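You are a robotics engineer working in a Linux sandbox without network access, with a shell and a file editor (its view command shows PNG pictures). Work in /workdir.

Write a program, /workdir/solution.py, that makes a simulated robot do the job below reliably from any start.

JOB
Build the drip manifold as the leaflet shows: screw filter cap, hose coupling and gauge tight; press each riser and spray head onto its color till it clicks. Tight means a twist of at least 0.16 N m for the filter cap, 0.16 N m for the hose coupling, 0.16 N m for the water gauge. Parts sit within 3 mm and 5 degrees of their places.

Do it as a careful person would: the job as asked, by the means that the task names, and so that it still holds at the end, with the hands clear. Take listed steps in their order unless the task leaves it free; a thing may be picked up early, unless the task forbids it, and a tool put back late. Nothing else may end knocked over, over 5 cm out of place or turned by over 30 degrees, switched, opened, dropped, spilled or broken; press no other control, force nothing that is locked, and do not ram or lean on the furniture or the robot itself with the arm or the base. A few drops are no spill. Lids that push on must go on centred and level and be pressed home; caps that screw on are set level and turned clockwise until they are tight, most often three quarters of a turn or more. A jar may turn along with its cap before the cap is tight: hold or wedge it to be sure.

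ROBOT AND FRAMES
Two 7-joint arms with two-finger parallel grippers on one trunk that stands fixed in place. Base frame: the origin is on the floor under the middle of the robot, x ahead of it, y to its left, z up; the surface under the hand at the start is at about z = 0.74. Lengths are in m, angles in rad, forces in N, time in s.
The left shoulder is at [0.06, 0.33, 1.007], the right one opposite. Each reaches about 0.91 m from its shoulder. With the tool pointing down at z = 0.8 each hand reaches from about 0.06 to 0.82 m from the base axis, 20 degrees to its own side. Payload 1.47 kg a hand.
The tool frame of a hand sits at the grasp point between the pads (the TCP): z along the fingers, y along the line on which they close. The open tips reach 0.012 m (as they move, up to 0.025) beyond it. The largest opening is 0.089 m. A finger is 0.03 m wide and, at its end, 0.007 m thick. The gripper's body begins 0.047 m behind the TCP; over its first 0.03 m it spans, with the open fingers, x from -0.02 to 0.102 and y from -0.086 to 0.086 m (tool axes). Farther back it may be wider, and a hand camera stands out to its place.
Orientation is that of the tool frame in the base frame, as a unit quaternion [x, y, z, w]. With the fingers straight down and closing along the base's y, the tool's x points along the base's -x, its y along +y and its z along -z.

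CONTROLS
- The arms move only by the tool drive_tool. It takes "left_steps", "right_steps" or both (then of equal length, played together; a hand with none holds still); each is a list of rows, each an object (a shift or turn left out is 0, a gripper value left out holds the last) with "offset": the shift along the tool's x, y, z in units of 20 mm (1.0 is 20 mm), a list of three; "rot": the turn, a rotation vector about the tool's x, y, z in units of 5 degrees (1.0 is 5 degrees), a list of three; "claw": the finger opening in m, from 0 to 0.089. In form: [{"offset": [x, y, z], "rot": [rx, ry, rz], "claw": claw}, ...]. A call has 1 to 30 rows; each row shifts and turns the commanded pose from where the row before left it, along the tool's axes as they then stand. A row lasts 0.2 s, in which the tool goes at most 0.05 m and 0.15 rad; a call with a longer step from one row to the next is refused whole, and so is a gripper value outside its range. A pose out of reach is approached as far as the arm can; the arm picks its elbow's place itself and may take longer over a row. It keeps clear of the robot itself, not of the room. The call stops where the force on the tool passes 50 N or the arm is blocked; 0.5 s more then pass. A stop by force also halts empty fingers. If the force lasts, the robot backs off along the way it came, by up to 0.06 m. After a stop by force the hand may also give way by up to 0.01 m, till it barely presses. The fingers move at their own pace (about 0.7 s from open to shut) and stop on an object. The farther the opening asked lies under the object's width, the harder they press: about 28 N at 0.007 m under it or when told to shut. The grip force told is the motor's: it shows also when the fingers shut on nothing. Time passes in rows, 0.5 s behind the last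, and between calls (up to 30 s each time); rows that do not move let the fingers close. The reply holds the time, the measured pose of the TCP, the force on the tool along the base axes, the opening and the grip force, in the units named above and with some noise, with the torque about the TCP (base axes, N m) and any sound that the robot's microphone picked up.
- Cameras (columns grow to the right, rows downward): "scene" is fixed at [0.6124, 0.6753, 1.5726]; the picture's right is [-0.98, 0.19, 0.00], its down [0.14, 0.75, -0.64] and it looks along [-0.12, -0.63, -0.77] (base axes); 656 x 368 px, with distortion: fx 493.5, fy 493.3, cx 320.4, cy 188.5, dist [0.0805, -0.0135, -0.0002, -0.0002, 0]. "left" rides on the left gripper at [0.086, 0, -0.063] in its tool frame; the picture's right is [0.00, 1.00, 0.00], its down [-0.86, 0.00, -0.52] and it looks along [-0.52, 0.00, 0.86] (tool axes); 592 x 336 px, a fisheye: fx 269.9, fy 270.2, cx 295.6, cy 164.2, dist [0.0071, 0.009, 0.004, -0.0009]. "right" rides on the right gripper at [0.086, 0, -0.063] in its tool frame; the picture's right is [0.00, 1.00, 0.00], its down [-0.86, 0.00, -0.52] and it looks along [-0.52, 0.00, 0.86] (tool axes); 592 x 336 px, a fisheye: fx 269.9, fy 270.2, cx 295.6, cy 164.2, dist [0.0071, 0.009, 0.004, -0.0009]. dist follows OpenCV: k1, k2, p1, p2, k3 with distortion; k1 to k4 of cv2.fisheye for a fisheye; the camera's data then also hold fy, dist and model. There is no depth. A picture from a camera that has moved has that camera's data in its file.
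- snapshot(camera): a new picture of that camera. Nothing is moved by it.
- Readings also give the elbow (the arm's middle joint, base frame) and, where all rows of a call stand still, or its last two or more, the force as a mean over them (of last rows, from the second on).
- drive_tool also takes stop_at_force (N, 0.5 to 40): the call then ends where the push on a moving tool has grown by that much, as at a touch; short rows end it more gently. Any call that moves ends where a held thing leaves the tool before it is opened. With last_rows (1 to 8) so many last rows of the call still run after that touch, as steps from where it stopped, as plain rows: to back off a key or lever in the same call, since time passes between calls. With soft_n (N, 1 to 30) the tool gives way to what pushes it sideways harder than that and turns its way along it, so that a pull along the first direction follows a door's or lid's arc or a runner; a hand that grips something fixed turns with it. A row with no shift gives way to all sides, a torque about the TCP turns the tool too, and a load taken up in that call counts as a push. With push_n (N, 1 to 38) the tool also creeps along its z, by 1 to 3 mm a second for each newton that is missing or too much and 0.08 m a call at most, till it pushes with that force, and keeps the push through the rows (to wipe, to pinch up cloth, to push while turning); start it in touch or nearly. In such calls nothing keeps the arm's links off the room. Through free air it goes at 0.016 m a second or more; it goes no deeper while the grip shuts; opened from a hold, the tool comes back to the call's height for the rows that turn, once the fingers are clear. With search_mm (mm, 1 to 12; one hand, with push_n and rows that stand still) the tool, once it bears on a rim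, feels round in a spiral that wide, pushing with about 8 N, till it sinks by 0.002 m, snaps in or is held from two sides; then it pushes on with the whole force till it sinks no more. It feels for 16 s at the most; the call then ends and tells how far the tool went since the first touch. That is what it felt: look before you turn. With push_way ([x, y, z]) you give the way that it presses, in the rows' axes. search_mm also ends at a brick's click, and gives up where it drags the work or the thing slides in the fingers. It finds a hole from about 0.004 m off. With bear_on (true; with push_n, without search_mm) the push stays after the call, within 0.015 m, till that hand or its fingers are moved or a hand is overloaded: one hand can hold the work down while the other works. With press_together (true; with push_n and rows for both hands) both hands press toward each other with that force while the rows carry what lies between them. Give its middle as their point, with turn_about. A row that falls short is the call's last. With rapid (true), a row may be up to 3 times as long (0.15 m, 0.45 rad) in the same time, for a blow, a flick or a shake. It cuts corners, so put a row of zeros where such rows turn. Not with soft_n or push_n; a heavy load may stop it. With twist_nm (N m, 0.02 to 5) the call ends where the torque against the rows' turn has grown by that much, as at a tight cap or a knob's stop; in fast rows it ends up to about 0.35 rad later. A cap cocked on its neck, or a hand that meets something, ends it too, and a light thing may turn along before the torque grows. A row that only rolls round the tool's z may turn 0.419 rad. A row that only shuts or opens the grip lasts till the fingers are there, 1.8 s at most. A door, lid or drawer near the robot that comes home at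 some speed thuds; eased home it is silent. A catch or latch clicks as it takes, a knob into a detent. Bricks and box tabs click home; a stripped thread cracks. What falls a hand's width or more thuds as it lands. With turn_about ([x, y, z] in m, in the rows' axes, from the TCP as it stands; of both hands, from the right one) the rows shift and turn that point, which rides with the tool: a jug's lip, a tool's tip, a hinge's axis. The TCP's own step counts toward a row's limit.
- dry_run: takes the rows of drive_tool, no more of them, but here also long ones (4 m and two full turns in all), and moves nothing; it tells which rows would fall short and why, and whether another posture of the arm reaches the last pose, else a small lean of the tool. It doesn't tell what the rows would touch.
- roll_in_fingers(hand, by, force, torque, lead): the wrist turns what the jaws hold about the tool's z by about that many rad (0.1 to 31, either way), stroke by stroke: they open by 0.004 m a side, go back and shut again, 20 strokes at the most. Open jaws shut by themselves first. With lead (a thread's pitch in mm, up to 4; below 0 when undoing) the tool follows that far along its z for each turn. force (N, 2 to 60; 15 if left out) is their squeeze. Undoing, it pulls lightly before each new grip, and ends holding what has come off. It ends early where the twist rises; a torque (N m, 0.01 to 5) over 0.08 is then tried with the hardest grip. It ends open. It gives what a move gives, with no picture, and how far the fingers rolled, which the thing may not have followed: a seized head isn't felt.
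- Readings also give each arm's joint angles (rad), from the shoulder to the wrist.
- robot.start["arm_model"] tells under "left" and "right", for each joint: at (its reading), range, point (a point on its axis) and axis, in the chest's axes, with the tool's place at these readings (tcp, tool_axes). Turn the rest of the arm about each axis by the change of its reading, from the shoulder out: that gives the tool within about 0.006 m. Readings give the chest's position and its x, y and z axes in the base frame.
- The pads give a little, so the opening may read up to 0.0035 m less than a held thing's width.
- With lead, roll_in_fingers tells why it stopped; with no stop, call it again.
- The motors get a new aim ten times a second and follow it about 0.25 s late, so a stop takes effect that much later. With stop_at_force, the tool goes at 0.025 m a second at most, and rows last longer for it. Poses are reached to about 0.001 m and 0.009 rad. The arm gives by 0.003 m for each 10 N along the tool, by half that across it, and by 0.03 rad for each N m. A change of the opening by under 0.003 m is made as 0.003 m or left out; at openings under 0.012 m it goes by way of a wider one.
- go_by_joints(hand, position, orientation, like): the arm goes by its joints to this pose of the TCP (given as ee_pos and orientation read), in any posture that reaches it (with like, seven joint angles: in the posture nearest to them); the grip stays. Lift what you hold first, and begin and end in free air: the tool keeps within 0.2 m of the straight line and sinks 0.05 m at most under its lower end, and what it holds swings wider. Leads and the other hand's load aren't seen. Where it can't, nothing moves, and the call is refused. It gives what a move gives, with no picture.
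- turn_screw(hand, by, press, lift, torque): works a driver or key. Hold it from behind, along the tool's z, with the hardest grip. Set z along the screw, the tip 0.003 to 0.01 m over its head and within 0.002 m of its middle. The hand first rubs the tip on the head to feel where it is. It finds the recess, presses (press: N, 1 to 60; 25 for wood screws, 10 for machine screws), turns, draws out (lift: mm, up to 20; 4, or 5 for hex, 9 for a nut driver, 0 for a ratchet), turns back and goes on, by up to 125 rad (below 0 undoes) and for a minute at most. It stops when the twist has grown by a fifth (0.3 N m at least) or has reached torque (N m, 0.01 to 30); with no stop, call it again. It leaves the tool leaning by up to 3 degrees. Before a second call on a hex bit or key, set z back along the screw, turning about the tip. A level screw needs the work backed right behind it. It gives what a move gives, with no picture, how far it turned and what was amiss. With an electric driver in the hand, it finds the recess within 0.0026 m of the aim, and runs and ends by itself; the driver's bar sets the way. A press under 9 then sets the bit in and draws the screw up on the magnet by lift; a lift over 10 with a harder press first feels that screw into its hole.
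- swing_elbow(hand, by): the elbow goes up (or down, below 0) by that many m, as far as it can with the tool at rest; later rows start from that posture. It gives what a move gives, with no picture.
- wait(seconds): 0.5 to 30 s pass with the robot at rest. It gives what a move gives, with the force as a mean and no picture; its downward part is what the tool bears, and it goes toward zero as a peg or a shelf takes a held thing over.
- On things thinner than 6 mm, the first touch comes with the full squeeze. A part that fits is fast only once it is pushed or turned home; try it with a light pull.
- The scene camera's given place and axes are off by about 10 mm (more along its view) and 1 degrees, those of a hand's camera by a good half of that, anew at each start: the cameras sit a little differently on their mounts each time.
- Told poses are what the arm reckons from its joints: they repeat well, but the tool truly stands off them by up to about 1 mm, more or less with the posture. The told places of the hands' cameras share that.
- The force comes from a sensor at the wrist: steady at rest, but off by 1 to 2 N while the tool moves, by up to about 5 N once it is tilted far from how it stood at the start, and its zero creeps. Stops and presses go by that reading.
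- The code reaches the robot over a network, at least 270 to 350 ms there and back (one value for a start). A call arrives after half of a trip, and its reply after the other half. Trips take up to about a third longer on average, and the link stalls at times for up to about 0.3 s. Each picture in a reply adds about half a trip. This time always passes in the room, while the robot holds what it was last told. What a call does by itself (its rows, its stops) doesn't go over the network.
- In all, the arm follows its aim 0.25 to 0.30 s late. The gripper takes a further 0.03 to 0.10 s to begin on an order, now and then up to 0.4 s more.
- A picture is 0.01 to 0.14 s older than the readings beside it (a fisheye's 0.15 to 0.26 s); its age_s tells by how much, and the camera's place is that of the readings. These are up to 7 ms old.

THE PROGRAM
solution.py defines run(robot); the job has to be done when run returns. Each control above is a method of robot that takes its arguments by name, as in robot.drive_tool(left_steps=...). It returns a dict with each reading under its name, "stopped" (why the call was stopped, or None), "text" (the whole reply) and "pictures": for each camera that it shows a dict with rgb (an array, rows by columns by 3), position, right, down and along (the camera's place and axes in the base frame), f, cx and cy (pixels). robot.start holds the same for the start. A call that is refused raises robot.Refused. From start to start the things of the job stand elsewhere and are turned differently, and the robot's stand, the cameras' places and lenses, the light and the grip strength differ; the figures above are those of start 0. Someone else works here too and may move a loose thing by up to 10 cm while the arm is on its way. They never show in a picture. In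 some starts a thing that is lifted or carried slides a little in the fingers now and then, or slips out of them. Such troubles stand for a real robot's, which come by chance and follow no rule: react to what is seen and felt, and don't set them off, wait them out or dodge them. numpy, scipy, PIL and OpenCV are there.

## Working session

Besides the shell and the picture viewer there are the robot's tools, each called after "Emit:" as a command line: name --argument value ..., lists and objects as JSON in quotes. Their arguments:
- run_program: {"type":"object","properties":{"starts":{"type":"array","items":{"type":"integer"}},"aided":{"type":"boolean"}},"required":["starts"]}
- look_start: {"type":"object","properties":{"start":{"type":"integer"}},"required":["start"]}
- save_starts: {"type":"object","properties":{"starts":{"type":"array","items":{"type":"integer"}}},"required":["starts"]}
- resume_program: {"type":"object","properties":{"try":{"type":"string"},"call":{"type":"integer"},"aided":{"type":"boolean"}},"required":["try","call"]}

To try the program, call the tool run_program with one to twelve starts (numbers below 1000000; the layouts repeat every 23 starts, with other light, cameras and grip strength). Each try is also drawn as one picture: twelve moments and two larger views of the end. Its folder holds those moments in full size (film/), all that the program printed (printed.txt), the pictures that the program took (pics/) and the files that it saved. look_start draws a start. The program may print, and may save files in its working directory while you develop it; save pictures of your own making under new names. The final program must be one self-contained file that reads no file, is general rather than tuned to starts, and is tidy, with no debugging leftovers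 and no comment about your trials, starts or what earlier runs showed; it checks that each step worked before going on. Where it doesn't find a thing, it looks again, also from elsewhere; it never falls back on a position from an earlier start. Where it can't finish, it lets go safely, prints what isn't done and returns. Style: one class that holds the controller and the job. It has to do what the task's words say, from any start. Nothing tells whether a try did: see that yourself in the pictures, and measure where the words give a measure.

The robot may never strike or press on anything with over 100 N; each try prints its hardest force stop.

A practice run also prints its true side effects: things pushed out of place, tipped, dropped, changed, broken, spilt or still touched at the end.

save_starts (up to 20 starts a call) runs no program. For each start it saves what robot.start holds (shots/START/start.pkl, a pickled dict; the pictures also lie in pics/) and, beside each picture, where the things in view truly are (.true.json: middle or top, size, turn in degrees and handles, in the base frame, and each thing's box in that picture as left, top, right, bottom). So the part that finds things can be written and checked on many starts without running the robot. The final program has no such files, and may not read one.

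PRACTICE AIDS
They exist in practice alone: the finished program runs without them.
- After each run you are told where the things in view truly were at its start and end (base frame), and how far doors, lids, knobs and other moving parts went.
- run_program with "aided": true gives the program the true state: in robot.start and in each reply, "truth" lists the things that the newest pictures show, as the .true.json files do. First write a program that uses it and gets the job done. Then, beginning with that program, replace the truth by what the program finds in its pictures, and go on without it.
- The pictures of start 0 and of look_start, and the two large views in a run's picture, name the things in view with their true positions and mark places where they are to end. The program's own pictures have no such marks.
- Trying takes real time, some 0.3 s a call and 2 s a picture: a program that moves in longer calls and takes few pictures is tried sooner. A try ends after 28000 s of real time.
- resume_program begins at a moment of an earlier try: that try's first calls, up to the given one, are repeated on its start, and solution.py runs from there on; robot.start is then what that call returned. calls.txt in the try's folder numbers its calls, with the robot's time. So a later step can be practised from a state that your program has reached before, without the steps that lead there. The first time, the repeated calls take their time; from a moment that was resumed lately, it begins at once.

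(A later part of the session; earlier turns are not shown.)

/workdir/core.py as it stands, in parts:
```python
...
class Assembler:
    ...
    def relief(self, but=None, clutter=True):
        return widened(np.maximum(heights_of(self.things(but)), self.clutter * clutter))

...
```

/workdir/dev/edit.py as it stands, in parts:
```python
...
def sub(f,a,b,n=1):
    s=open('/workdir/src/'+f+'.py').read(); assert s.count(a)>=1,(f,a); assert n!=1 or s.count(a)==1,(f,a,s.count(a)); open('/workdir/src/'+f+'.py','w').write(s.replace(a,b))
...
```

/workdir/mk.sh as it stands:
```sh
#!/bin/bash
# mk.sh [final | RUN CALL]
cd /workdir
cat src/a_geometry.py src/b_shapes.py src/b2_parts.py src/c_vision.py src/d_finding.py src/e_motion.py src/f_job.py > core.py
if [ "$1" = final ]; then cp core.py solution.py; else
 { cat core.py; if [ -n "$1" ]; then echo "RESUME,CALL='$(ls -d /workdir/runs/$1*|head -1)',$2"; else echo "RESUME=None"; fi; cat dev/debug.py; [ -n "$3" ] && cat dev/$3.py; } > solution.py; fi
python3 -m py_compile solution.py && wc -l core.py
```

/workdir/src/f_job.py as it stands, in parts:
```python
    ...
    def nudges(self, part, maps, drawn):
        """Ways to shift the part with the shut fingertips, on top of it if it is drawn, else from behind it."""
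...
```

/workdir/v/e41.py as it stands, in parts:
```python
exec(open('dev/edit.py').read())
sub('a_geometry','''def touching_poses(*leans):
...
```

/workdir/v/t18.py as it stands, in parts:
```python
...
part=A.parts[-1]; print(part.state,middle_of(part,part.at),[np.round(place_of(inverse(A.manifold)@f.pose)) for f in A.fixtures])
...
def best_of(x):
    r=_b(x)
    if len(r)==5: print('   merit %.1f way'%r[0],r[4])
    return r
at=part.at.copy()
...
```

```bash
cd /workdir && cat src/f_job.py
```

```text
    # ------------------------------------------------------------ picking a part up

    def plans(self, part, maps, places):
        """For each hand: the holds, the ways to pick the part at the places, and the cost of setting it on."""
        holds, cost = holds_for(part, places[0])
        opening, seat = part.width + 11, self.over_port(part, part.seat)[None]
        for hand in HANDS:
            picks = self.grasps(hand, maps, places, holds, opening, 65, 15 if abs(places[0, 2, 2]) > 0.9 else 180)
            sets = self.grasps(hand, maps, seat, holds, part.width + 9, part.rim - part.seat + 25)
            yield Record(hand=hand, holds=holds, picks=picks, cost=picks.cost + cost, onward=sets.cost,
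                         width=part.width, opening=opening)

    def makeshifts(self, part, maps):
        """Like plans, but for a part in a tight spot; they lead only to a better place.

        They have less room to spare, and may leave it to the closing fingers to turn the part square.
        """
        maps, middle = tightened(maps), middle_of(part, part.at)
        for width, holds, cost in makeshift_holds(part):
            for skew, spare in ((0, 7), (-12, 10), (12, 10)):
                turned = pose(middle) @ about(Z, skew) @ pose(-middle) @ part.at
                for hand in HANDS:
                    picks = self.grasps(hand, maps, turned[None], holds, width + spare, 65, 10)
                    yield Record(hand=hand, holds=holds, picks=picks, cost=picks.cost + cost + spare,
                                 onward=np.full(picks.cost.shape, np.inf), width=width, opening=width + spare)

    def choose_pick(self, part):
        """The best way to pick the part, if any; one that cannot go on to its port counts as a long detour.

        A part that is perched askew on its port goes by way of the table, unless it cannot stand there.
        """
        perched = floor_under(part, part.at) > 30 and 'riser' not in part.name
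        for clutter in (True, False):
            maps = self.relief(part, clutter)
            for plans in (self.plans(part, maps, part.at[None]), self.makeshifts(part, maps)):
                merit, k, plan = best_of((-cost, k, plan) for plan in plans
                                         for k, cost in enumerate((plan.cost + np.minimum(plan.onward, 7))[0]))
                if np.isfinite(merit):
                    return Record(part=part, hand=plan.hand, width=plan.width, opening=plan.opening, clutter=clutter,
                                  hold=plan.holds[k], tool=plan.picks.tools[0, k], joints=plan.picks.joints[0, k],
                                  direct=plan.onward[0, k] < 7 and not perched)
        return None

    def nudges(self, part, maps, drawn):
        """Ways to shift the part with the shut fingertips, on top of it if it is drawn, else from behind it."""
        touching, leaning = touching_poses(16 * X, 28 * X, 40 * X, 14 * Y)
        square, off_centre = pose(turn=turn_of(self.manifold)), pose([0 * X, -11 * X, 11 * X, -4 * Y, 4 * Y])
        touching = square @ touching @ off_centre[:, None]
        line = apply(part.at, np.outer(np.linspace(9, part.top - 9, 4), Z))
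        hull = convex_bits(moved([part.piece], part.at)[0]).reshape(-1, 3)
        foot = np.append(line.mean(0)[:2], hull[:, 2].min() + 3)
        first_maps, inner = tightened(maps if drawn else self.relief()), grown(self.table, -24)
        for way in (square @ about(Z, np.arange(0, 360, 22.5)))[:, :3, 0]:
            shifts = pose(np.outer((0, 14, 28, NUDGE), way))
            rows, columns = cells_of(apply(shifts, line))
            merit = np.mean([maps[margin][rows, columns] == 0 for margin in (0, 2, 6, 16)])
            merit += inner[rows // 2, columns // 2].mean() + 0.1 * abs(way @ part.at[:3, 2])
            behind = foot + np.outer(((hull - foot) @ way).min() - (11, 19), way)
            tools = pose(line + part.radius * Z if drawn else behind)[:, None, None] @ touching
            awkward = np.resize(np.add.outer((0, 3, 3, 3, 3), 2 * leaning), tools.size // 16)
            tools = tools.reshape(-1, 4, 4)
            awkward += self.crowding(first_maps, tools, 0)
            kept = np.argsort(awkward)[:80]
            for hand in HANDS:
                joints, cost = self.choices(hand, tightened(maps), shifts[:, None] @ tools[kept], 0, 45)
                cost = cost.max(0) + awkward[kept]
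                yield 40 * merit - cost.min(), hand, tools[kept[cost.argmin()]], joints[0, cost.argmin()], way

    def nudge(self, part):
        """Shift a part out of too tight a spot: a lying riser is drawn along, any other part is pushed."""
        drawn = 'riser' in part.name and abs(part.at[2, 2]) < 0.5
        merit, hand, tool, joints, way = best_of(self.nudges(part, self.relief(part), drawn))
        maps, part.state, self.close_ups = self.relief(), 'lost', []
        if not np.isfinite(merit) or floor_under(part, part.at) > 30:
            raise RuntimeError(f'there is no room to grasp the {part.name}')
        self.make_way_for(hand)
        self.travel(hand, maps, raised(tool, 45), joints, 0)
        if not drawn:
            if not self.move(hand, tool, step=8, stop_at_force=4):
                self.move(hand, pose(NUDGE * way) @ tool, step=5, stop_at_force=5)
        elif self.move(hand, raised(tool, 6)) or self.move(hand, raised(tool, -6), step=1.5, stop_at_force=3):
            bias, path = self.force(hand)[2], divided([self.tool(hand), pose(NUDGE * way) @ self.tool(hand)], 3)
            self.drive(hand, [{}] * 3 + rows_along(path), push_n=4 + max(bias, 0), push_way=(-tool[2, :3]).tolist())
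        self.lift(hand, 45)

    def sight(self, part, hand):
        """Look at the part from close by; the picture, if the part lay as expected.

        Where the close-ups of one place differ on which way round it lies, all of them together decide.
        """
        picture, expected, others = self.snapshot(hand), part.at, self.things(part)
        score, at = confirm(part, expected, picture, others)
        in_place = score > FAINT and length(middle_of(part, at) - middle_of(part, expected)) < 12
        self.close_ups = self.close_ups[-4:] + [picture] if in_place else []
        if len(self.close_ups) > 1 and at[:3, 2] @ expected[:3, 2] < 0.96:
            kept, turned = (settle(part, way, self.close_ups, others) for way in (expected, at))
            at = right_way_up(part, turned[1] if turned[0] > kept[0] + 0.01 else kept[1], self.close_ups, others)
        unmoved = length(middle_of(part, at) - middle_of(part, expected)) < 7 and at[:3, 2] @ expected[:3, 2] > 0.96
        if score < (FAINT if unmoved else FOUND):
            read_paints(picture, moved(self.assembly(), self.manifold) + self.fixtures)
            part.state = 'lost'
            if self.spot(part, [picture], SURE):
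                self.review([picture])
            raise RuntimeError(f'the {part.name} is not where it was')
        part.at = headed_like(expected, at) if unmoved else at
        return picture if unmoved else None

    def take_hold(self, way):
        """Shut the fingers, and draw back unless they find the width that is due."""
        if self.grip(way.hand, 0) or not -3 < self.opening(way.hand) - way.width < 3.5:
            if self.opening(way.hand) < 2:
                way.part.state = 'lost'
            self.grip(way.hand, way.opening)
            self.lift(way.hand, 50)
            raise RuntimeError(f'the fingers missed the {way.part.name}')

    def pick(self, part):
        """Come down on the part, looking twice on the way, and lift it; or hold off if it has been moved."""
        way = self.choose_pick(part)
        if way is None:
            return self.nudge(part)
        hand, grasp = way.hand, inverse(part.at) @ way.tool
        self.make_way_for(hand)
        self.travel(hand, self.relief(clutter=way.clutter), raised(way.tool, 65), way.joints, way.opening)
        for height in (24, 0):
            picture = self.sight(part, hand)
            if picture is None:
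                return self.lift(hand, 0 if height else 40)
            if self.move(hand, raised(part.at @ grasp, height), picture.tool, step=10, stop_at_force=5):
                self.lift(hand, 50)
                raise RuntimeError(f'the fingers met something beside the {part.name}')
        self.close_ups, bias = [], self.force(hand)[2]
        self.take_hold(way)
        way.hold, way.opening = inverse(self.snapshot(hand).tool) @ part.at @ grasp @ way.hold, way.width + 6
        self.held, part.state, part.known = way, 'held', True
        if floor_under(part, part.at) > 30 and self.sticks(hand, bias):
            return self.release('set', self.over_port(part, part.seat), 55)
        self.lift(hand, 30)

    def check_hold(self, picture):
        """Follow the part if it has slid; one that has slid far is to be put down and taken anew.

        The camera sees that well only across its line of sight, so both ways that look alike are tried. A slim
        part that it does not see at all has lodged behind the pads.
        """
        part, hold = self.held.part, self.held.hold
        sight = unit(middle_of(part, hold) - place_of(CAMERA))
        across, ends = np.cross(Y, sight), np.outer((0, part.top), Z)
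        ways = np.array([3 * across, Y, 0.3 * sight])
        score, seen = refit_hold(part, hold, picture, ways)
        for by in (-8, 8, 14):
            other_score, other = refit_hold(part, pose(by * Z) @ hold, picture, ways)
            if other_score > max(score + 0.15, FOUND):
                score, seen = other_score, other
        if score < 0.22 and part.width < 35:
            raise self.slip()
        shift = (middle_of(part, seen) - middle_of(part, hold)) * (score > 0.3)
        if score > 0.3 and np.abs((apply(seen, ends) - apply(hold, ends)) @ across).max() > 1.3:
            slide = shift @ across
            sideways, deeper = (refit_hold(part, pose(way * slide / (way @ across)) @ hold, picture,
                                           np.array([way, Y, 0.5 * sight])) for way in (X, Z))
            self.held.hold = deeper[1] if deeper[0] > sideways[0] + 0.05 * (slide < 0) else sideways[1]
            self.held.direct = abs(slide) < 3.5
        else:
            self.held.hold = pose(shift * Y) @ hold

    def choose_place(self, maps):
        """Where to put the held part so that it can be taken to its port; the hand's pose and joints there."""
        held, part = self.held, self.held.part
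        spots = pose(free_places(self.table, maps, 0.5 * part.top + 32, self.on_bench(part.port, -130, 0)))
        rests = [rest for rest in part.rests if floor_under(part, rest) < 1]
        if part.at[2, 2] < -0.9:
            rests.append(resting(part.piece, 108))
        groups, options = [part.at[None]], []
        if len(spots):
            groups += [(spots[:, None] @ spins_of(rest, 30)).reshape(-1, 4, 4) for rest in rests]
        for places in groups:
            puts = [self.grasps(held.hand, maps, raised(places, drop), held.hold[None], held.opening, 60, 10)
                    for drop in (2, 9, 20)]
            if any(np.isfinite(put.cost).any() for put in puts):
                onward = np.min([(plan.cost + plan.onward).min(1) for plan in self.plans(part, maps, places)], 0)
                no_better = 20 if places is groups[0] else 15 * (places[0, 2, 2] < -0.99)
                for put, extra in zip(puts, (0, 10, 25)):
                    cost = put.cost[:, 0] + np.minimum(onward, 30) + extra + no_better
                    options += zip(-cost, places, put.tools[:, 0], put.joints[:, 0])
        if not options:
            raise RuntimeError(f'there is no room to put the {part.name} down')
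        return best_of(options)[1:]

    def put_down(self):
        """Put the held part on the table, to take it in a better hold."""
        maps, hand = self.relief(), self.held.hand
        place, tool, joints = self.choose_place(maps)
        self.carry(maps, raised(tool, 60), joints)
        self.move(hand, raised(tool, 25))
        self.move(hand, raised(tool, -10), step=3, stop_at_force=3)
        self.release('loose', place, 60)

    def empty(self, hand, part):
        """Open the hand just above a free place, in case the part is caught in it."""
        maps = self.relief()
        spots = free_places(self.table, maps, 90, self.on_bench(0, -110, 0))
        way = self.grasps(hand, maps, pose(spots + 30 * Z), POINTING_DOWN[None], OPEN, 60)
        if not np.isfinite(way.cost).any():
            raise RuntimeError(f'there is no room to empty the {hand} hand')
        k = way.cost.argmin()
        self.make_way_for(hand)
        self.travel(hand, maps, raised(way.tools[k, 0], 60), way.joints[k, 0])
        self.move(hand, way.tools[k, 0], step=5, stop_at_force=3)
        self.grip(hand, OPEN)
        self.lift(hand, 60)
        part.at = pose(spots[k])

    def find_again(self, part):
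        """Find a lost part; one that slipped may also have lodged between the fingers."""
        hand, self.fumbled = self.fumbled, None
        if hand:
            self.lift(hand, 40)
            if self.opening(hand) < 2 and self.look_for(part):
                return
            self.empty(hand, part)
        if not self.look_for(part):
            raise RuntimeError(f'the {part.name} is nowhere to be seen')

    def release(self, state, at, rise):
        held, self.held = self.held, None
        held.part.state, held.part.at = state, at
        self.grip(held.hand, held.opening)
        self.lift(held.hand, rise)

    # ------------------------------------------------------------ setting a part on its port

    def foot(self):
        return place_of(self.tool(self.held.hand) @ self.held.hold)

    def set_on(self, part):
        """Carry the held part over its port, aim by the camera, lower it into its seat and let go."""
        held, hand = self.held, self.held.hand
        maps, rise = self.relief(), part.rim - part.seat + 25
        way = self.grasps(hand, maps, self.over_port(part, part.seat)[None], held.hold[None], held.opening, rise)
        if not held.direct or not np.isfinite(way.cost[0, 0]):
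            return self.put_down()
        self.carry(maps, raised(way.tools[0, 0], rise), way.joints[0, 0])
        for offset in np.vstack([0 * X, 1.7 * about(Z, np.array([0, 180, 60, 240, 120, 300]))[:, :3, 0]]):
            for height in (5, 3.5) if not offset.any() else (4,):
                picture = self.snapshot(hand)
                self.check_hold(picture)
                if not held.direct:
                    self.lift(hand, 45)
                    raise RuntimeError(f'the {part.name} has slid in the fingers')
                if not self.check_manifold(picture, part):
                    return
                place = place_of(self.over_port(part, part.rim + height)) + offset
                goal = stood_on(picture.tool @ held.hold, place) @ inverse(held.hold)
                if gap(goal, picture.tool)[1] > 8:
                    return
                touched = self.move(hand, goal, picture.tool, step=8, stop_at_force=4)
                if touched:
                    break
            bias = self.force(hand)[2]
            if not touched and (self.sink(part, bias) or self.sticks(hand, bias)):
                return self.release('set', self.over_port(part, max(self.foot()[2], part.home)), 55)
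            self.lift(hand, max(part.rim - self.foot()[2], 0) + 20)
            if not held.direct:
                break
        self.lift(hand, 20)
        held.direct = False
        if part.piece is CAP:
            # Its two ends look alike, so it is likely the wrong way round.
            held.hold, part.at = end_for_end(part, held.hold), end_for_end(part, part.at)
        raise RuntimeError(f'the {part.name} does not go onto its port')

    def sink(self, part, bias):
        """Push the held part into its seat, harder once it has entered; tell whether it went in and not beside it.

        A spray head that sinks freely or too deep without a click has missed its riser, and is to be taken anew.
        """
        hand, self.clicked = self.held.hand, False
        self.push_down(hand, 5, bias)
        for force, entered in part.pushes:
            if not self.clicked and part.home + 3 < self.foot()[2] < part.rim + entered:
                self.push_down(hand, force, bias)
        match, manifold = self.manifold_in(self.snapshot(hand), part)
        foot = place_of(inverse(manifold) @ pose(self.foot())) - part.port * X
        astray = length(foot[:2]) > 4 and match > self.poorest_match
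        if 'head' in part.name and not self.clicked and foot[2] < part.taken:
            self.held.direct = self.force(hand)[2] - bias > 7 and foot[2] > part.home - 1
        return self.held.direct and part.home - 6 < foot[2] < part.taken and (self.clicked or not astray)

    def sticks(self, hand, bias):
        """Ease off till the held part has risen; if it holds against a light pull, lower it again and tell so."""
        level = self.tool(hand)[2, 3] + 5
        for _ in range(15):
            self.lift(hand, 3)
            if self.force(hand)[2] < bias - 2:
                self.lift(hand, -3)
                return True
            if self.tool(hand)[2, 3] > level:
                break
        return False

    def inspect(self, part, hand):
        """Make sure from above that the part stands on its port."""
        picture = self.snapshot(hand)
        if not self.check_manifold(picture, part):
            raise RuntimeError('the manifold has moved')
        score, at = settle(part, part.at, [picture], self.things(part), (4, 2, 2), 2.0)
        if score < 0.3 or length(place_of(at) - place_of(part.at)) > 6:
            part.state = 'lost'
            raise RuntimeError(f'the {part.name} is not on its port')
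        if right_way_up(part, at, [picture], self.things(part))[2, 2] < 0:
            part.state, part.at = 'loose', end_for_end(part, self.over_port(part, part.rim))
            raise RuntimeError(f'the {part.name} is upside down')
        return picture

    # ------------------------------------------------------------ making a part fast

    def press(self, part):
        """Press the part home with the shut fingertips; if they sink too far, it is not there.

        A click between two calls goes unheard, so a part that bears the full force at its home depth is fast as well.
        """
        maps, (tools, leaning) = self.relief(part), touching_poses(16 * X, 28 * X)

        def over_top(foot):
            return pose(place_of(self.over_port(part, foot + part.top))) @ tools

        options = []
        for hand in HANDS:
            joints, cost = self.choices(hand, maps, over_top(part.home), 0, 45)
            cost += leaning + (gap(self.tool(hand), part.at)[0] > 200)
            options.append((cost.min(), hand, cost.argmin(), joints[cost.argmin()]))
        cost, hand, k, joints = min(options, key=lambda option: option[0])
        if not np.isfinite(cost):
            raise RuntimeError(f'there is no room to press the {part.name}')
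        self.make_way_for(hand)
        self.travel(hand, self.relief(), over_top(part.home + 45)[k], joints, 40)
        picture = self.inspect(part, hand)
        self.grip(hand, 0)
        idle = self.force(hand)
        self.move(hand, over_top(part.at[2, 3] + 3)[k], picture.tool, step=10, stop_at_force=4)
        level = over_top(part.home + 3)[k, 2, 3]
        depth, load = self.bear_down(hand, idle, level)
        if self.tool(hand)[2, 3] < level - 10:
            part.state = 'lost'
        elif self.tool(hand)[2, 3] < level and (self.clicked or load > 30):
            part.state = 'done'
        self.lift(hand, 35 + depth)
        if part.state != 'done':
            raise RuntimeError(f'the {part.name} has not clicked')

    def bear_down(self, hand, idle, level):
        """Press in small steps till it has clicked below the level; tell how deep the aim went, and the peak load.

        The arm bends under the load, so its aim is steered against any sideways drift or force.
        """
        start, aim, load = self.tool(hand), np.zeros(3), 0
        while load < 42 and aim[2] > -50 and not (self.clicked and self.tool(hand)[2, 3] < level):
            step = 3 if load < 28 else 1.5
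            stray = place_of(self.tool(hand) - start) - 0.25 * (self.force(hand) - idle) * (load > 2)
            aside = (aim - 0.8 * stray) * (1 + step / max(-aim[2], 9) * (load > 2))
            last, aim = aim, np.append(aside[:2], aim[2] - step)
            if self.drive(hand, rows_along(pose([last, aim]) @ start) + [{}]):
                break
            load = max(load, (self.force(hand) - idle)[2])
        return -aim[2], load

    def choose_stroke(self, part):
        """The hand, hold, first pose and angle of the longest easy clockwise stroke round the part."""
        maps, options = self.relief(part), []
        spins = about(Z, -np.arange(0, 720, 10))
        for hand in HANDS:
            for slant in (0, -15, 15, -30, 30):
                hold = turning_hold(part, slant)
                tools = self.over_port(part, part.home) @ spins @ inverse(hold)
                joints, cost = self.choices(hand, maps, tools[:36], part.width + 9, part.seat - part.home + 25)
                joints, fine = np.tile(joints, (2, 1)), np.tile((cost < 5) & (np.abs(joints[:, 6]) < 2.7), 2)
                links = fine[:-1] & fine[1:] & (np.abs(np.diff(joints[:, 6])) < 0.6)
                runs = [np.append(links[first:first + 30], False).argmin() for first in range(36)]
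                first = np.argmax(runs)
                options.append((runs[first] - abs(slant) / 8, runs[first], Record(
                    part=part, hand=hand, width=part.width, opening=part.width + 9, hold=hold, direct=True,
                    spin=spins[first], joints=joints[first], angle=np.radians(10 * runs[first]))))
        _, steps, stroke = max(options, key=lambda option: option[0] + 100 * (option[1] >= 4))
        if steps < 4:
            raise RuntimeError(f'there is no room to turn the {part.name}')
        return stroke

    def turn(self, stroke, angle, **options):
        """Turn the hand clockwise round the part's axis; tell how far it went and if it was stopped."""
        count = int(abs(angle) / (0.3 if stroke.hold[2, 2] < -0.999 else 0.14)) + 1
        before = self.tool(stroke.hand)
        move = stroke.hold @ pose(turn=-angle / count * Z) @ inverse(stroke.hold)
        stopped = self.drive(stroke.hand, rows_along(np.array([np.eye(4), move])) * count, **options)
        went = -turn_of(self.tool(stroke.hand) @ inverse(before))[2]
        return (went + 0.3) % TURN - 0.3 if stopped else angle, stopped

    def wind(self, part, stroke, resisting):
        """One stroke with the part gripped, in small steps once it resists; the angle, and if it still resists."""
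        hand, went = stroke.hand, 0.0
        self.lift(hand, -part.pitch * stroke.angle / TURN)
        if not resisting:
            went, resisting = self.turn(stroke, stroke.angle, twist_nm=0.08)
        while resisting and went < stroke.angle and self.twist(hand) - stroke.idle < TIGHT + 0.03:
            went += self.turn(stroke, 0.06)[0]
            resisting = self.twist(hand) - stroke.idle > 0.04 or went < 0.3
        return went, resisting

    def screw(self, part):
        """Turn the part down stroke by stroke till it is tight; take it off again if it jams or never takes."""
        stroke = self.choose_stroke(part)
        hand = stroke.hand

        def first_pose(foot):
            return self.over_port(part, foot) @ stroke.spin @ inverse(stroke.hold)

        self.make_way_for(hand)
        self.travel(hand, self.relief(), first_pose(part.seat + 25), stroke.joints, stroke.opening)
        picture = self.inspect(part, hand)
        if self.move(hand, first_pose(part.at[2, 3]), picture.tool, step=10, stop_at_force=5):
            self.lift(hand, 30)
            raise RuntimeError(f'the fingers met something beside the {part.name}')
        foot, turns, resisting = min(part.at[2, 3], part.seat), 0.0, False
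        while True:
            stroke.idle = self.twist(hand)
            self.take_hold(stroke)
            went, resisting = self.wind(part, stroke, resisting)
            turns += went / TURN
            part.at = self.over_port(part, max(foot - part.pitch * turns, part.home))
            twist = self.twist(hand)
            self.grip(hand, stroke.opening)
            tight = twist - self.twist(hand) > TIGHT
            if tight or turns > 7:
                break
            self.turn(stroke, -went)
            self.move(hand, first_pose(part.at[2, 3]))
        if not tight or part.at[2, 3] > part.home + 3:
            self.take_off(part, stroke, went)
            raise RuntimeError(f'the {part.name} does not run down its thread')
        part.state = 'done'
        self.lift(hand, 45)

    def take_off(self, part, stroke, angle):
        """Turn the part back and lift it off its port; if the thread holds it, it is well on its way down."""
        self.take_hold(stroke)
        self.turn(stroke, -angle)
        self.held, part.state = stroke, 'held'
        if self.move(stroke.hand, raised(self.tool(stroke.hand), 25), step=2, stop_at_force=3):
            self.release('set', self.over_port(part, part.home + 2), 45)

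    # ------------------------------------------------------------ the job

    def advance(self, part):
        """Do the next step for the part."""
        if part.state == 'lost':
            self.find_again(part)
        elif part.state == 'loose':
            self.pick(part)
        elif part.state == 'held':
            self.set_on(part)
        elif part.pitch:
            self.screw(part)
        elif part.seat > part.home:
            self.press(part)
        else:
            self.inspect(part, min(HANDS, key=lambda hand: gap(self.tool(hand), part.at)[0]))
            part.state = 'done'

    def attempt(self, step, *arguments):
        """Try a step; tell whether it went through."""
        try:
            step(*arguments)
        except (RuntimeError, ValueError, self.robot.Refused) as setback:
            print(f'Setback: {setback}.')
            return False
        return True

    def fit(self, part):
        """Work on the part till it is fast, or for as long as there is hope; tell whether it is fast."""
        steps = self.setbacks = 0
        while part.state != 'done' and steps + 3 * self.setbacks < 80:
            steps += 1
            self.setbacks += not self.attempt(self.advance, part)
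        return part.state == 'done'

    def let_go(self):
        """Lower the held part onto whatever is under it, and open the fingers."""
        self.move(self.held.hand, raised(self.tool(self.held.hand), -400), step=5, stop_at_force=3)
        self.release('lost', None, 80)

    def build(self):
        """Fit the parts in their order as far as that goes, get the hands clear and tell how it stands."""
        if self.attempt(self.survey):
            all(self.fit(part) for part in self.parts)
        for step in (self.put_down, self.let_go):
            if self.held:
                self.attempt(step)
        for hand in HANDS if self.manifold is not None else ():
            self.attempt(self.park, hand)
        left = [part.name for part in self.parts if part.state != 'done']
        print('Not done: ' + ', '.join(left) + '.' if left else 'The manifold is built.')


def run(robot):
    Assembler(robot).build()
```

```bash
cd /workdir && cat v/t18.py && cat src/e_motion.py
```

```text
exec(open('dev/state.py').read())
A=Assembler(Fake(pickle.load(open(f'shots/289/start.pkl','rb')))); S=pickle.load(open('v/A289.pkl','rb')); vars(A).update(S)
part=A.parts[-1]; print(part.state,middle_of(part,part.at),[np.round(place_of(inverse(A.manifold)@f.pose)) for f in A.fixtures])
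class Stop(Exception): pass
def travel(hand,maps,goal,joints,opening=None): print('   travel',hand,'z',goal[:3,2],'x',goal[:3,0],place_of(goal),joints); A.state=dict(A.state); raise Stop
A.travel=travel; A.make_way_for=lambda h:None
_b=best_of
def best_of(x):
    r=_b(x)
    if len(r)==5: print('   merit %.1f way'%r[0],r[4])
    return r
at=part.at.copy()
for dx in (0,36,-36,-72,-108,-150,-200,-250,-290):
    part.at=pose((0,-dx,0))@at; part.state='loose'; t0=time.time(); w=A.choose_pick(part); print(dx,'pick',w and (w.hand,w.width,w.tool[:3,2]))
    if not w:
        try: A.nudge(part)
        except (Stop,RuntimeError) as e: print('  ',repr(e),'%.0f s'%(time.time()-t0))
part.at=at; part.state='loose'
pickle.dump({k:v for k,v in S.items() if k not in('robot','state','table','room','clutter','survey','fit','close_ups','P','rest')},open('runs/067_start289/state_647.pkl','wb'))
pickle.dump((np.packbits(A.table),np.packbits(A.clutter>0)),open('runs/067_start289/maps.pkl','wb'))


# ---------------------------------------------------------------- the controller and the job

FAINT, FOUND, SURE = 0.37, 0.45, 0.58
TIGHT = 0.2
NUDGE = 40
TURN = 2 * np.pi
LOOKOUTS = {'left': ((-320, 60), (-100, -130), (-330, -40)), 'right': ((320, 60), (100, -130), (330, -40))}


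class Assembler:
    """Drives the two arms and builds the manifold. A step that fails raises RuntimeError."""

    def __init__(self, robot):
        self.robot = robot
        self.state = robot.start
        self.arms = {hand: arm_from(robot.start, hand) for hand in HANDS}
        self.told_mounts = {hand: [] for hand in HANDS}
        self.mounts = {hand: np.eye(4) for hand in HANDS}
        self.parts = kit()
        self.manifold = None
        self.fixtures = []
        self.clutter = np.full(MAP_SIZE, 125, np.int16)
        self.table = None
        self.room = None
        self.held = None
        self.fumbled = None
        self.close_ups = []
        self.clicked = False
        self.looks = 0
        self.setbacks = 0
        self.chance = np.random.default_rng(0)
        self.poorest_match = 0.26

    # ------------------------------------------------------------ readings and calls

    def tool(self, hand):
        turn = Rotation.from_quat(self.state[hand + '_orientation']).as_rotvec()
        return pose(1000 * (self.state[hand + '_ee_pos'] - TABLE), turn)

    def joints(self, hand):
        """The joint angles; of the two sets that bend the shoulder alike, the one with less twist."""
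        joints = np.array(self.state[hand + '_joint angles'])
        if abs(joints[2]) > np.pi / 2 and abs(joints[0]) > np.pi / 2:
            joints[:3] = joints[:3] * (1, -1, 1) - np.pi * np.sign(joints[:3]) * (1, 0, 1)
        return joints

    def opening(self, hand):
        return 1000 * self.state[hand + '_width']

    def force(self, hand):
        return np.array(self.state[hand + '_wrist_force'])

    def twist(self, hand):
        return self.state[hand + '_torque'][2]

    def drive(self, hand, rows, **options):
        """Play the rows; tell why they were stopped, if they were."""
        for first in range(0, len(rows), 30):
            self.state = self.robot.drive_tool(**{hand + '_steps': rows[first:first + 30]}, **options)
            self.clicked |= any(line.startswith('heard') and ('snap' in line or 'click' in line)
                                for line in self.state['text'].splitlines())
            if self.state['stopped']:
                break
        if self.held and self.opening(self.held.hand) < 0.6 * self.held.width:
            raise self.slip()
        return self.state['stopped']

    def slip(self):
        """Note that the held part is no longer between the pads; the error to raise."""
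        part, hand, self.held = self.held.part, self.held.hand, None
        part.state, part.at, self.fumbled = 'lost', self.tool(hand), hand
        return RuntimeError(f'the {part.name} slipped from the fingers')

    def move(self, hand, goal, start=None, step=45.0, **options):
        """Go straight to the goal and come to rest."""
        start = self.tool(hand) if start is None else start
        return self.drive(hand, rows_along(divided([start, goal], step)) + [{}], **options)

    def lift(self, hand, by):
        self.move(hand, raised(self.tool(hand), by), step=20)

    def grip(self, hand, opening):
        return self.drive(hand, [{'claw': min(opening, OPEN) / 1000}])

    def push_down(self, hand, force, bias):
        """Press straight down while giving way to the sides."""
        way = -self.tool(hand)[2, :3]
        self.drive(hand, [{}] * 6, push_n=float(np.clip(force + bias, 1, 38)), push_way=way.tolist(), soft_n=1)

    def picture_in(self, reply, hand):
        """The hand's picture, with the tool's pose as the camera's place tells it, which is steadier than a reading."""
        picture = picture_from(reply['pictures'][hand], hand)
        offset = inverse(self.tool(hand) @ CAMERA) @ picture.told
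        self.told_mounts[hand].append([place_of(offset), turn_of(offset)])
        picture.tool = picture.told @ inverse(CAMERA @ pose(*np.median(self.told_mounts[hand], 0)))
        picture.camera = picture.told @ self.mounts[hand]
        picture.fingers = moved(finger_shape(self.opening(hand)), picture.tool)
        return picture

    def snapshot(self, hand):
        return self.picture_in(self.robot.snapshot(camera=hand), hand)

    # ------------------------------------------------------------ what stands where

    def assembly(self):
        """The shape of the manifold with the parts that are fast on it, in its own axes."""
        return MANIFOLD + [moved([part.piece], pose((part.port, 0, part.home)))[0]
                           for part in self.parts if part.state == 'done']

    def loose_things(self, but=None):
        return self.fixtures + [moved([part.piece], part.at)[0] for part in self.parts
                                if part is not but and part.state in ('loose', 'set')]

    def things(self, but=None):
        return moved(self.assembly(), self.manifold) + self.loose_things(but)

    def relief(self, but=None, clutter=True):
        return widened(np.maximum(heights_of(self.things(but)), self.clutter * clutter))

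    def over_port(self, part, height):
        return self.manifold @ pose((part.port, 0, height))

    # ------------------------------------------------------------ getting about

    def crowding(self, maps, tools, opening):
        """A cost for how near the hand comes to things at each pose; inf where it would touch."""
        return (nearness(maps, apply(tools, finger_points(opening)), 2, 6, True)
                + nearness(maps, apply(tools, body_points(opening)), 6, 16))

    def postures(self, hand, maps, tools, headroom=0.0):
        """For each tool pose the best joint angles that also reach that much higher, and their cost."""
        arm, now = self.arms[hand], self.joints(hand)
        aim = place_of(tools) - arm.points[0]
        seeds = np.tile([[0, 0.3, 0, 1.7, 0, 1.2, 0], [0, 0.3, 0, 2.0, 1.9, 1.2, 0],
                         [0, 0.3, 0, 2.0, -1.9, 1.2, 0], [*now[:6], 0]], (len(tools), 1, 1))
        seeds[:, :3, 0] = np.arctan2(aim[:, 1], aim[:, 0])[:, None] * arm.axes[0, 2]
        goals = np.repeat(tools, 4, 0)
        joints, reached = backward(arm, goals, seeds.reshape(-1, 7))
        cost = nearness(maps, link_points(arm, joints), 56, 80)
        if headroom:
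            joints, higher = backward(arm, raised(goals, headroom), joints, 8)
            reached &= higher
        strain = np.maximum(np.abs(joints - (0, 0.3, 0, 1.65, 0, 1.3, 0)) - (1.5, 0.7, 0.7, 0.85, 2.4, 0.8, 2.5), 0)
        cost += 3 * strain.sum(1) + 0.15 * np.abs(joints - now).max(1) + np.where(reached, 0, np.inf)
        best = cost.reshape(-1, 4).argmin(1) + 4 * np.arange(len(tools))
        return joints[best], cost[best]

    def choices(self, hand, maps, tools, opening, headroom):
        """The joints above, and the cost of, every tool pose of an array.

        After setbacks the costs vary by chance, so that a way that fails is not taken over and over.
        """
        flat = tools.reshape(-1, 4, 4)
        tips = apply(flat, grid((-15, 15), (-opening / 2 - 7, opening / 2 + 7), (fingertip(opening),)))
        joints, cost = np.zeros((len(flat), 7)), np.full(len(flat), np.inf)
        upright = np.flatnonzero((flat[:, 2, 2] < 0.2) & (tips[..., 2].min(1) > 0.5))
        for batch in np.array_split(upright, len(upright) // 500 + 1):
            cost[batch] = self.crowding(maps, flat[batch], opening)
            clear = batch[np.isfinite(cost[batch])]
            if len(clear):
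                joints[clear], posture = self.postures(hand, maps, flat[clear], headroom)
                cost[clear] += posture - self.chance.gumbel(0, min(self.setbacks // 2, 2) / 2, len(clear))
        return joints.reshape(*tools.shape[:-2], 7), cost.reshape(tools.shape[:-2])

    def grasps(self, hand, maps, places, holds, opening, headroom, step=15):
        """The best way round for the hand, for a part at each of the places in each of the holds."""
        tools = places[:, None, None] @ about(Z, np.arange(0, 360, step)) @ inverse(holds)[:, None]
        joints, cost = self.choices(hand, maps, tools, opening, headroom)
        best = (*np.indices(cost.shape[:2]), cost.argmin(2))
        return Record(tools=tools[best], joints=joints[best], cost=cost[best])

    def solid(self, hand):
        """Points over the hand and any part that it holds, in the tool's axes."""
        points = [finger_points(self.opening(hand)), body_points(self.opening(hand))]
        if self.held and self.held.hand == hand:
            points.append(apply(self.held.hold, convex_bits(self.held.part.piece)[:, ::2].reshape(-1, 3)))
        return np.vstack(points)

    def routes(self, hand, maps, goal, joints):
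        """Clear paths to the goal that turn the hand as an even change of the joints does, the best first.

        A part is carried gently, and if it can be, rising on its way and without swinging out to the table's edge.
        """
        arm, start, now = self.arms[hand], self.tool(hand), self.joints(hand)
        trial = forward(arm, np.linspace(now, joints, 13))[0]
        shifts, turns = gap(trial[:-1], trial[1:])
        along = np.linspace(now, joints, int(12 * max(shifts.max() / 43, turns.max() / 7.5)) + 2)
        direct = np.array([start, *forward(arm, along[1:-1])[0], goal])
        swing = place_of(direct) - np.linspace(place_of(start), place_of(goal), len(direct))
        solid, carrying, found = self.solid(hand), self.held and self.held.hand == hand, []
        for level, sloping, straight in grid((0, 80, 110, 140, 170, 200, 235, 270, 310, 350),
                                             *2 * [(0, 1) if carrying else (0,)]):
            line = place_of(direct) - straight * swing
            gone = np.cumsum([0, *np.maximum(length(np.diff(line[:, :2], axis=0)), 18)])
            rise = np.clip(level - line[:, 2], 0, gone if sloping else None)
            over, bent, reached = within_reach(arm, direct, along, np.outer(rise, Z) - straight * swing)
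            path = divided([start, *over, goal], 30 if carrying else 45)
            path = path[np.append(True, np.abs(np.diff(path, axis=0)).max((1, 2)) > 1e-6)]
            points = apply(divided([raised(start, rise[0]), *over, goal], 12, 0.07)[1:], solid)
            if not intrusion(maps, points, 2).any():
                cost = ((intrusion(maps, points, 16) > 0) + 5 * (intrusion(maps, points, 6) > 0)
                        + (0.3 if carrying else 1) * (points[..., 2].min(1) < 55)).sum()
                cost += 5 * (intrusion(maps, link_points(arm, bent), 56) > 0).sum()
                cost += 3 * fall_risk(self.room, place_of(path)).sum() if carrying else 0
                found.append((cost + level / 200 + 1000 * (not reached), path))
        return [path for _, path in sorted(found, key=lambda entry: entry[0])]

    def go_along(self, hand, path):
        """Go along the path if the arm can; tell whether it did."""
        coarse = path[np.unique(np.linspace(0, len(path) - 1, 31).round().astype(int))]
        if 'fall short' in self.robot.dry_run(**{hand + '_steps': rows_along(coarse)})['text']:
            return False
        stopped = self.drive(hand, rows_along(path) + [{}])
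        if stopped or np.greater(gap(self.tool(hand), path[-1]), (10, 5)).any():
            raise RuntimeError(f'the {hand} hand did not arrive ({stopped})')
        return True

    def follow(self, hand, maps, goal, joints):
        """Go along the best clear path that the arm can do; tell whether there was one."""
        if np.abs(joints - self.joints(hand)).max() < 1.5 and np.less(gap(self.tool(hand), goal), (12, 12)).all():
            return not self.move(hand, goal)
        return any(self.go_along(hand, path) for path in self.routes(hand, maps, goal, joints))

    def travel(self, hand, maps, goal, joints, opening=None):
        """Take the hand through free air to the goal, if need be by a detour, and set the fingers' opening."""
        if opening is not None and opening < self.opening(hand) - 3:
            self.grip(hand, opening)
        if not self.follow(hand, maps, goal, joints):
            self.park(hand)
            self.set_opening(hand, opening)
            if not self.follow(hand, maps, goal, joints):
                raise RuntimeError(f'the {hand} hand has no clear way')
        self.set_opening(hand, opening)

    def carry(self, maps, goal, joints):
        """Take the held part to the goal: low over the table as far as there is a way, then through the air."""
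        held, hand = self.held, self.held.hand
        arm, start, solid = self.arms[hand], self.tool(hand), self.solid(hand)
        begin, end = middle_of(held.part, np.array([start, goal]) @ held.hold)
        path = pose(low_way(self.room, maps, apply(start, solid), begin, end)) @ start
        bent, reached = backward(arm, path[1:], self.joints(hand))
        between = apply((path[:-1] + path[1:]) / 2, solid)
        free = reached & (intrusion(maps, link_points(arm, bent), 56) + intrusion(maps, between, 2) == 0)
        steps = np.append(free, False).argmin()
        if steps > 2:
            self.go_along(hand, divided([start, *path[:steps + 1]], 20))
        self.travel(hand, maps, goal, joints)

    def set_opening(self, hand, opening):
        if opening is not None and abs(opening - self.opening(hand)) > 1:
            self.grip(hand, opening)

    def park(self, hand):
        """Take the hand out to its own side, and undo any twist that its shoulder has gathered."""
        shoulder, maps = self.arms[hand].points[0], self.relief(clutter=self.table is None)
        goal = pose((shoulder[0] + 230, 1.45 * shoulder[1], 330)) @ about(Z, 90 * np.sign(shoulder[1])) @ POINTING_DOWN
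        joints = self.postures(hand, maps, goal[None])[0][0]
        if gap(self.tool(hand), goal)[0] > 30 and not self.follow(hand, maps, goal, joints):
            raise RuntimeError(f'the {hand} hand has no clear way aside')
        if abs(self.state[hand + '_joint angles'][2]) > 1.6:
            self.state = self.robot.go_by_joints(
                hand=hand, position=(place_of(goal) / 1000 + TABLE).tolist(),
                orientation=Rotation.from_matrix(goal[:3, :3]).as_quat().tolist(), like=joints.tolist())

    def make_way_for(self, hand):
        self.park(HANDS[1 - HANDS.index(hand)])

    # ------------------------------------------------------------ looking

    def view(self, hand, target, distance, yaw=None, pitch=10):
        """Pictures, one or none, of the target from about this distance and direction."""
        self.make_way_for(hand)
        maps = self.relief()
        angles = grid(np.arange(0, 360, 15), (-20, -10, 0, 10, 20, 30, 40))
        tools = about(Z, angles[:, 0]) @ POINTING_DOWN @ about(Y, angles[:, 1])
        tools = pose(target - place_of(tools @ CAMERA @ pose(distance * Z))) @ tools
        sight = target + np.linspace(0.3, 1, 30)[:, None] * (place_of(tools @ CAMERA) - target)[:, None]
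        solid = apply(tools, np.vstack([finger_points(OPEN), body_points(OPEN)]))
        joints, cost = self.postures(hand, maps, tools)
        cost += np.abs(angles[:, 1] - pitch) / 15
        if yaw is not None:
            cost += np.abs((angles[:, 0] - yaw + 180) % 360 - 180) / 15
        cost[(intrusion(maps, sight, 0) > 0) | (intrusion(maps, solid, 16) > 0)] = np.inf
        for k in np.argsort(cost)[:min(3, np.isfinite(cost).sum())]:
            try:
                self.travel(hand, maps, tools[k], joints[k])
                return [self.snapshot(hand)]
            except RuntimeError as setback:
                print(f'Trying another viewpoint: {setback}.')
        return []

    def nearest_hand(self, place):
        return min(HANDS, key=lambda hand: length(self.arms[hand].points[0] - place))

    def on_bench(self, x, y, height):
        return place_of(self.manifold @ pose((x, y, height)))

    def locate(self, pictures, least):
        """Fit the manifold and the cameras' mounts to the pictures; keep them, and tell so, if they match."""
        for picture in pictures:
            picture.camera = picture.told
            read_paints(picture)
        guesses = rough_manifold(pictures) @ pose(grid((-9, 0, 9), (-9, 0, 9), (0,)))
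        score, manifold, mounts = best_of(calibrate(pictures, guess) for guess in guesses)
        if score > least:
            self.manifold, self.mounts = manifold, mounts
        return score > least

    def prepare(self, pictures, in_the_way=()):
        for picture in pictures:
            picture.camera = picture.told @ self.mounts[picture.hand]
            read_paints(picture, in_the_way)

    def find_manifold(self):
        """Find the manifold from where the hands stand, else from higher up and other sides."""
        pictures = [self.picture_in(self.state, hand) for hand in HANDS]
        for shift, turn in (((60, 0, 70), 40), ((60, 0, 0), 50), ((-120, 60, 0), 45), (None, None)):
            if self.locate(pictures, FAINT):
                return pictures
            for hand, side in zip(HANDS, (1, -1)) if shift else ():
                tool = self.tool(hand)
                self.move(hand, pose(place_of(tool) + np.multiply(shift, (1, side, 1)))
                          @ about(Z, side * turn) @ pose(-place_of(tool)) @ tool)
                pictures.append(self.snapshot(hand))
        raise RuntimeError('the manifold is nowhere to be seen')

    def tour(self):
        """Pictures of the manifold from close by and of the bench round it, by each hand."""
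        pictures = []
        for hand, side, middle in zip(HANDS, (1, -1), (-20, 70)):
            close = self.on_bench(middle, 0, 85)
            far = [self.on_bench(x, y, 130) for x, y in LOOKOUTS[hand]]
            for target, distance, yaw, pitch in ((close, 180, 15, 0), (far[0], 200, 45, 10), (close, 170, 90, 20),
                                                 (far[1], 220, 90, 25), (far[2], 200, 135, 15),
                                                 (close, 180, 180, 25), (close, 180, 255, 5)):
                pictures += self.view(hand, target, distance, side * yaw, pitch)
        return pictures

    def survey(self):
        """Look at the bench from many sides: this tells how the cameras sit and where all things are."""
        pictures = self.find_manifold()
        self.prepare(pictures)
        self.fixtures = leaflets(pictures, self.manifold)
        for _ in range(3):
            closer = self.tour()
            if self.locate(closer, FOUND):
                break
        else:
            raise RuntimeError('the pictures of the manifold do not agree')
        pictures += closer
        self.prepare(pictures)
        self.fixtures = leaflets(pictures, self.manifold)
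        self.prepare(pictures, self.things())
        self.table = table_and_clutter(pictures, self.things())[0]
        for part in self.parts:
            part.known = self.spot(part, pictures) > SURE
        self.fixtures += blocks(pictures, self.parts, self.things())
        self.clutter = table_and_clutter(pictures, self.things())[1]
        self.room = room_to_roll(self.table, self.fixtures)

    def spot(self, part, pictures, least=FOUND):
        """Search the pictures for the part, on the table or else on the board; its score if it is there, else 0.

        What lay on the table while the part was known to be elsewhere is not the part.
        """
        others = self.things(part)
        ground = heights_of(others)[::2, ::2]
        strangers = grown(grown(self.clutter[::2, ::2] > 0, -4), 20) & part.known
        in_reach = np.any([length(SPOTS - arm.points[0]) < 900 for arm in self.arms.values()], 0)
        board = grown(heights_of(moved(MANIFOLD, self.manifold))[::2, ::2] > 0, -4)
        on_table = grown(grown(self.table, 68), -52) & in_reach & ~strangers & ~board
        score, at = search(part, pictures, others, (ground < 20) & on_table)
        if score < SURE:
            match, lying = search(part, pictures, others, (16 < ground) & (ground < 20), 18)
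            # The tag of its own colour looks much like a spray head.
            on_tag = match and length(middle_of(part, lying) - self.on_bench(part.port, -32, 26)) < 20
            score, at = best_of([(score, at), (match * (0.8 if on_tag else 1), lying)])
        if score <= least:
            return 0
        part.state, part.at = 'loose', at
        return score

    def look_for(self, part):
        """Look for a lost part, first round where it last was, then all over the bench; tell if it is found."""
        targets = [self.on_bench(x, y, 130) for x, y in [(0, 0), *LOOKOUTS['left'], *LOOKOUTS['right']]]
        if part.at is not None:
            last = place_of(part.at) * (1, 1, 0) + 130 * Z
            targets = [last, last] + sorted(targets, key=lambda target: length(target - last))
        pictures = []
        for target in targets:
            hand, self.looks = self.nearest_hand(target), self.looks + 1
            for picture in self.view(hand, target, 190, (20 + self.looks * 97 % 200) * (1 if hand == 'left' else -1)):
                read_paints(picture, moved(self.assembly(), self.manifold) + self.fixtures)
                pictures.append(picture)
                score, at = on_port(part, self.over_port(part, 0), pictures, self.things(part))
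                if score > SURE:
                    part.state, part.at = 'set' if at[2, 2] > 0.99 else 'loose', at
                    return True
                if self.spot(part, pictures, SURE):
                    self.review(pictures)
                    return True
        return self.spot(part, pictures) > 0

    def review(self, pictures):
        """Search anew for any loose part that the pictures no longer show in its place."""
        for part in self.parts:
            if part.state == 'loose':
                others = self.things(part)
                showing = [picture for picture in pictures if sees(picture, middle_of(part, part.at), others)]
                if showing and settle(part, part.at, showing, others)[0] < 0.25:
                    self.spot(part, pictures, SURE)

    def manifold_in(self, picture, part):
        """The score and pose of the manifold near the place where it was, truest at the part's port."""
        held = moved([part.piece], picture.tool @ self.held.hold) if self.held else []
        return refit(self.assembly(), self.manifold, [picture], self.loose_things() + held,
                     focus=(part.port, 0, part.rim))

    def check_manifold(self, picture, part):
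        """Follow the manifold, which may have slid; tell whether the picture showed it near its place.

        If not, the hand goes to look from above. Where that shows it unmoved, such a poor match is let pass in future.
        """
        match, at = self.manifold_in(picture, part)
        near = match >= self.poorest_match
        if not near:
            pictures = [picture] + self.view(picture.hand, self.on_bench(0, 0, 130), 220)
            self.prepare(pictures)
            score, at = best_of(refit(self.assembly(), guess, pictures[-1:], ())
                                for guess in (self.manifold, rough_manifold(pictures)))
            if score < 0.3:
                raise RuntimeError('the manifold is not where it was')
            if gap(at, self.manifold)[0] < 6:
                self.poorest_match = 0.7 * match
        if part.state == 'set':
            part.at = at @ inverse(self.manifold) @ part.at
        self.manifold = at
        return near
```

```bash
cd /workdir && cat dev/edit.py && cat > v/e42.py <<'EOF'
exec(open('dev/edit.py').read())
sub('f_job',"""behind = foot + np.outer(((hull - foot) @ way).min() - (11, 19), way)""","""behind = foot + np.outer(((hull - foot) @ way).min() - (11, 19, 25), way)""")
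sub('f_job','''        """Shift a part out of too tight a spot: a lying riser is drawn along, any other part is pushed."""
        drawn = 'riser' in part.name and abs(part.at[2, 2]) < 0.5
        merit, hand, tool, joints, way = best_of(self.nudges(part, self.relief(part), drawn))
''','''        """Shift a part out of too tight a spot: push it, unless it is a lying riser or there is no room behind it."""
        for drawn in ('riser' in part.name and abs(part.at[2, 2]) < 0.5, True):
            merit, hand, tool, joints, way = best_of(self.nudges(part, self.relief(part), drawn))
            if np.isfinite(merit):
                break
''')
EOF
python3 v/e42.py && ./mk.sh final && timeout 500 ./py v/t18.py
```

```text
import re
def sub(f,a,b,n=1):
    s=open('/workdir/src/'+f+'.py').read(); assert s.count(a)>=1,(f,a); assert n!=1 or s.count(a)==1,(f,a,s.count(a)); open('/workdir/src/'+f+'.py','w').write(s.replace(a,b))
def between(f,a,b,new):
    s=open('/workdir/src/'+f+'.py').read(); i=s.index(a); j=s.index(b,i+1) if b else len(s); open('/workdir/src/'+f+'.py','w').write(s[:i]+new+s[j:])
2036 core.py
loose [ 658.53 -128.43    8.3 ] [array([-18., 139.,   0.]), array([-18., 139.,   0.]), array([ 1., 95.,  0.]), array([ 1., 95.,  0.]), array([-119.,  -99.,    0.]), array([261.,  17.,   0.])]
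0 pick None
   merit 21.2 way [-0.  1.  0.]
   travel right z [ 0.    0.64 -0.77] x [-1.  0. -0.] [ 669.53 -175.67   70.4 ] [ 0.52  0.86 -0.69  1.53  1.29  1.32  2.51]
   Stop() 4 s
36 pick None
   merit 28.1 way [ 0. -1.  0.]
   travel right z [ 0.    0.47 -0.88] x [-1.  0. -0.] [ 669.53 -140.17   72.18] [ 0.64  0.83 -0.67  1.51  1.1   1.16  2.7 ]
   Stop() 4 s
-36 pick None
   merit -inf way [ 0. -1.  0.]
   merit 24.0 way [ 0. -1.  0.]
   travel right z [-0.28 -0.   -0.96] x [-0.  1. -0.] [659.26 -93.82  86.52] [ 0.33  1.08  0.01  0.75  0.08  1.57 -1.24]
   Stop() 6 s
-72 pick None
   merit -inf way [ 0. -1.  0.]
   merit 25.1 way [-0.  1.  0.]
   travel right z [-0.17  0.17 -0.97] x [-0.69  0.69  0.24] [665.55 -57.27  88.71] [ 0.33  0.93  0.03  1.04  0.21  1.28 -2.08]
   Stop() 6 s
-108 pick None
   merit -inf way [ 0. -1.  0.]
   merit 32.0 way [0.38 0.92 0.  ]
   travel right z [ 0. -0. -1.] x [-0.97  0.26 -0.  ] [669.32 -21.88  85.8 ] [ 0.47  0.91  0.    1.1   0.    1.14 -2.41]
   Stop() 7 s
-150 pick None
   merit -inf way [ 0. -1.  0.]
   merit 32.7 way [0.38 0.92 0.  ]
   travel left z [ 0.  0. -1.] x [-0.97 -0.26 -0.  ] [669.32  25.81  85.8 ] [ 0.46  0.9   0.    1.11 -0.    1.13 -2.42]
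   Stop() 8 s
-200 pick None
   merit -inf way [ 0. -1.  0.]
   merit 32.7 way [0.38 0.92 0.  ]
   travel left z [ 0.  0. -1.] x [-0.97 -0.26 -0.  ] [669.32  75.81  85.8 ] [ 0.4   0.81  0.    1.28 -0.    1.06 -2.48]
   Stop() 8 s
-250 pick None
   merit -inf way [ 0. -1.  0.]
   merit 32.9 way [ 0.38 -0.92  0.  ]
   travel left z [ 0.  0. -1.] x [-0.97 -0.26 -0.  ] [669.32 125.81  85.8 ] [ 0.05  0.77  0.39  1.39 -0.31  1.04 -2.39]
   Stop() 8 s
-290 pick ('left', np.float64(20.8), array([ 0.17, -0.02, -0.98]))
```

```bash
cd /workdir && ./mk.sh final && awk 'length>120{print FILENAME": "FNR}' solution.py; cp solution.py v/final_v6.py
```

```text
2036 core.py
```

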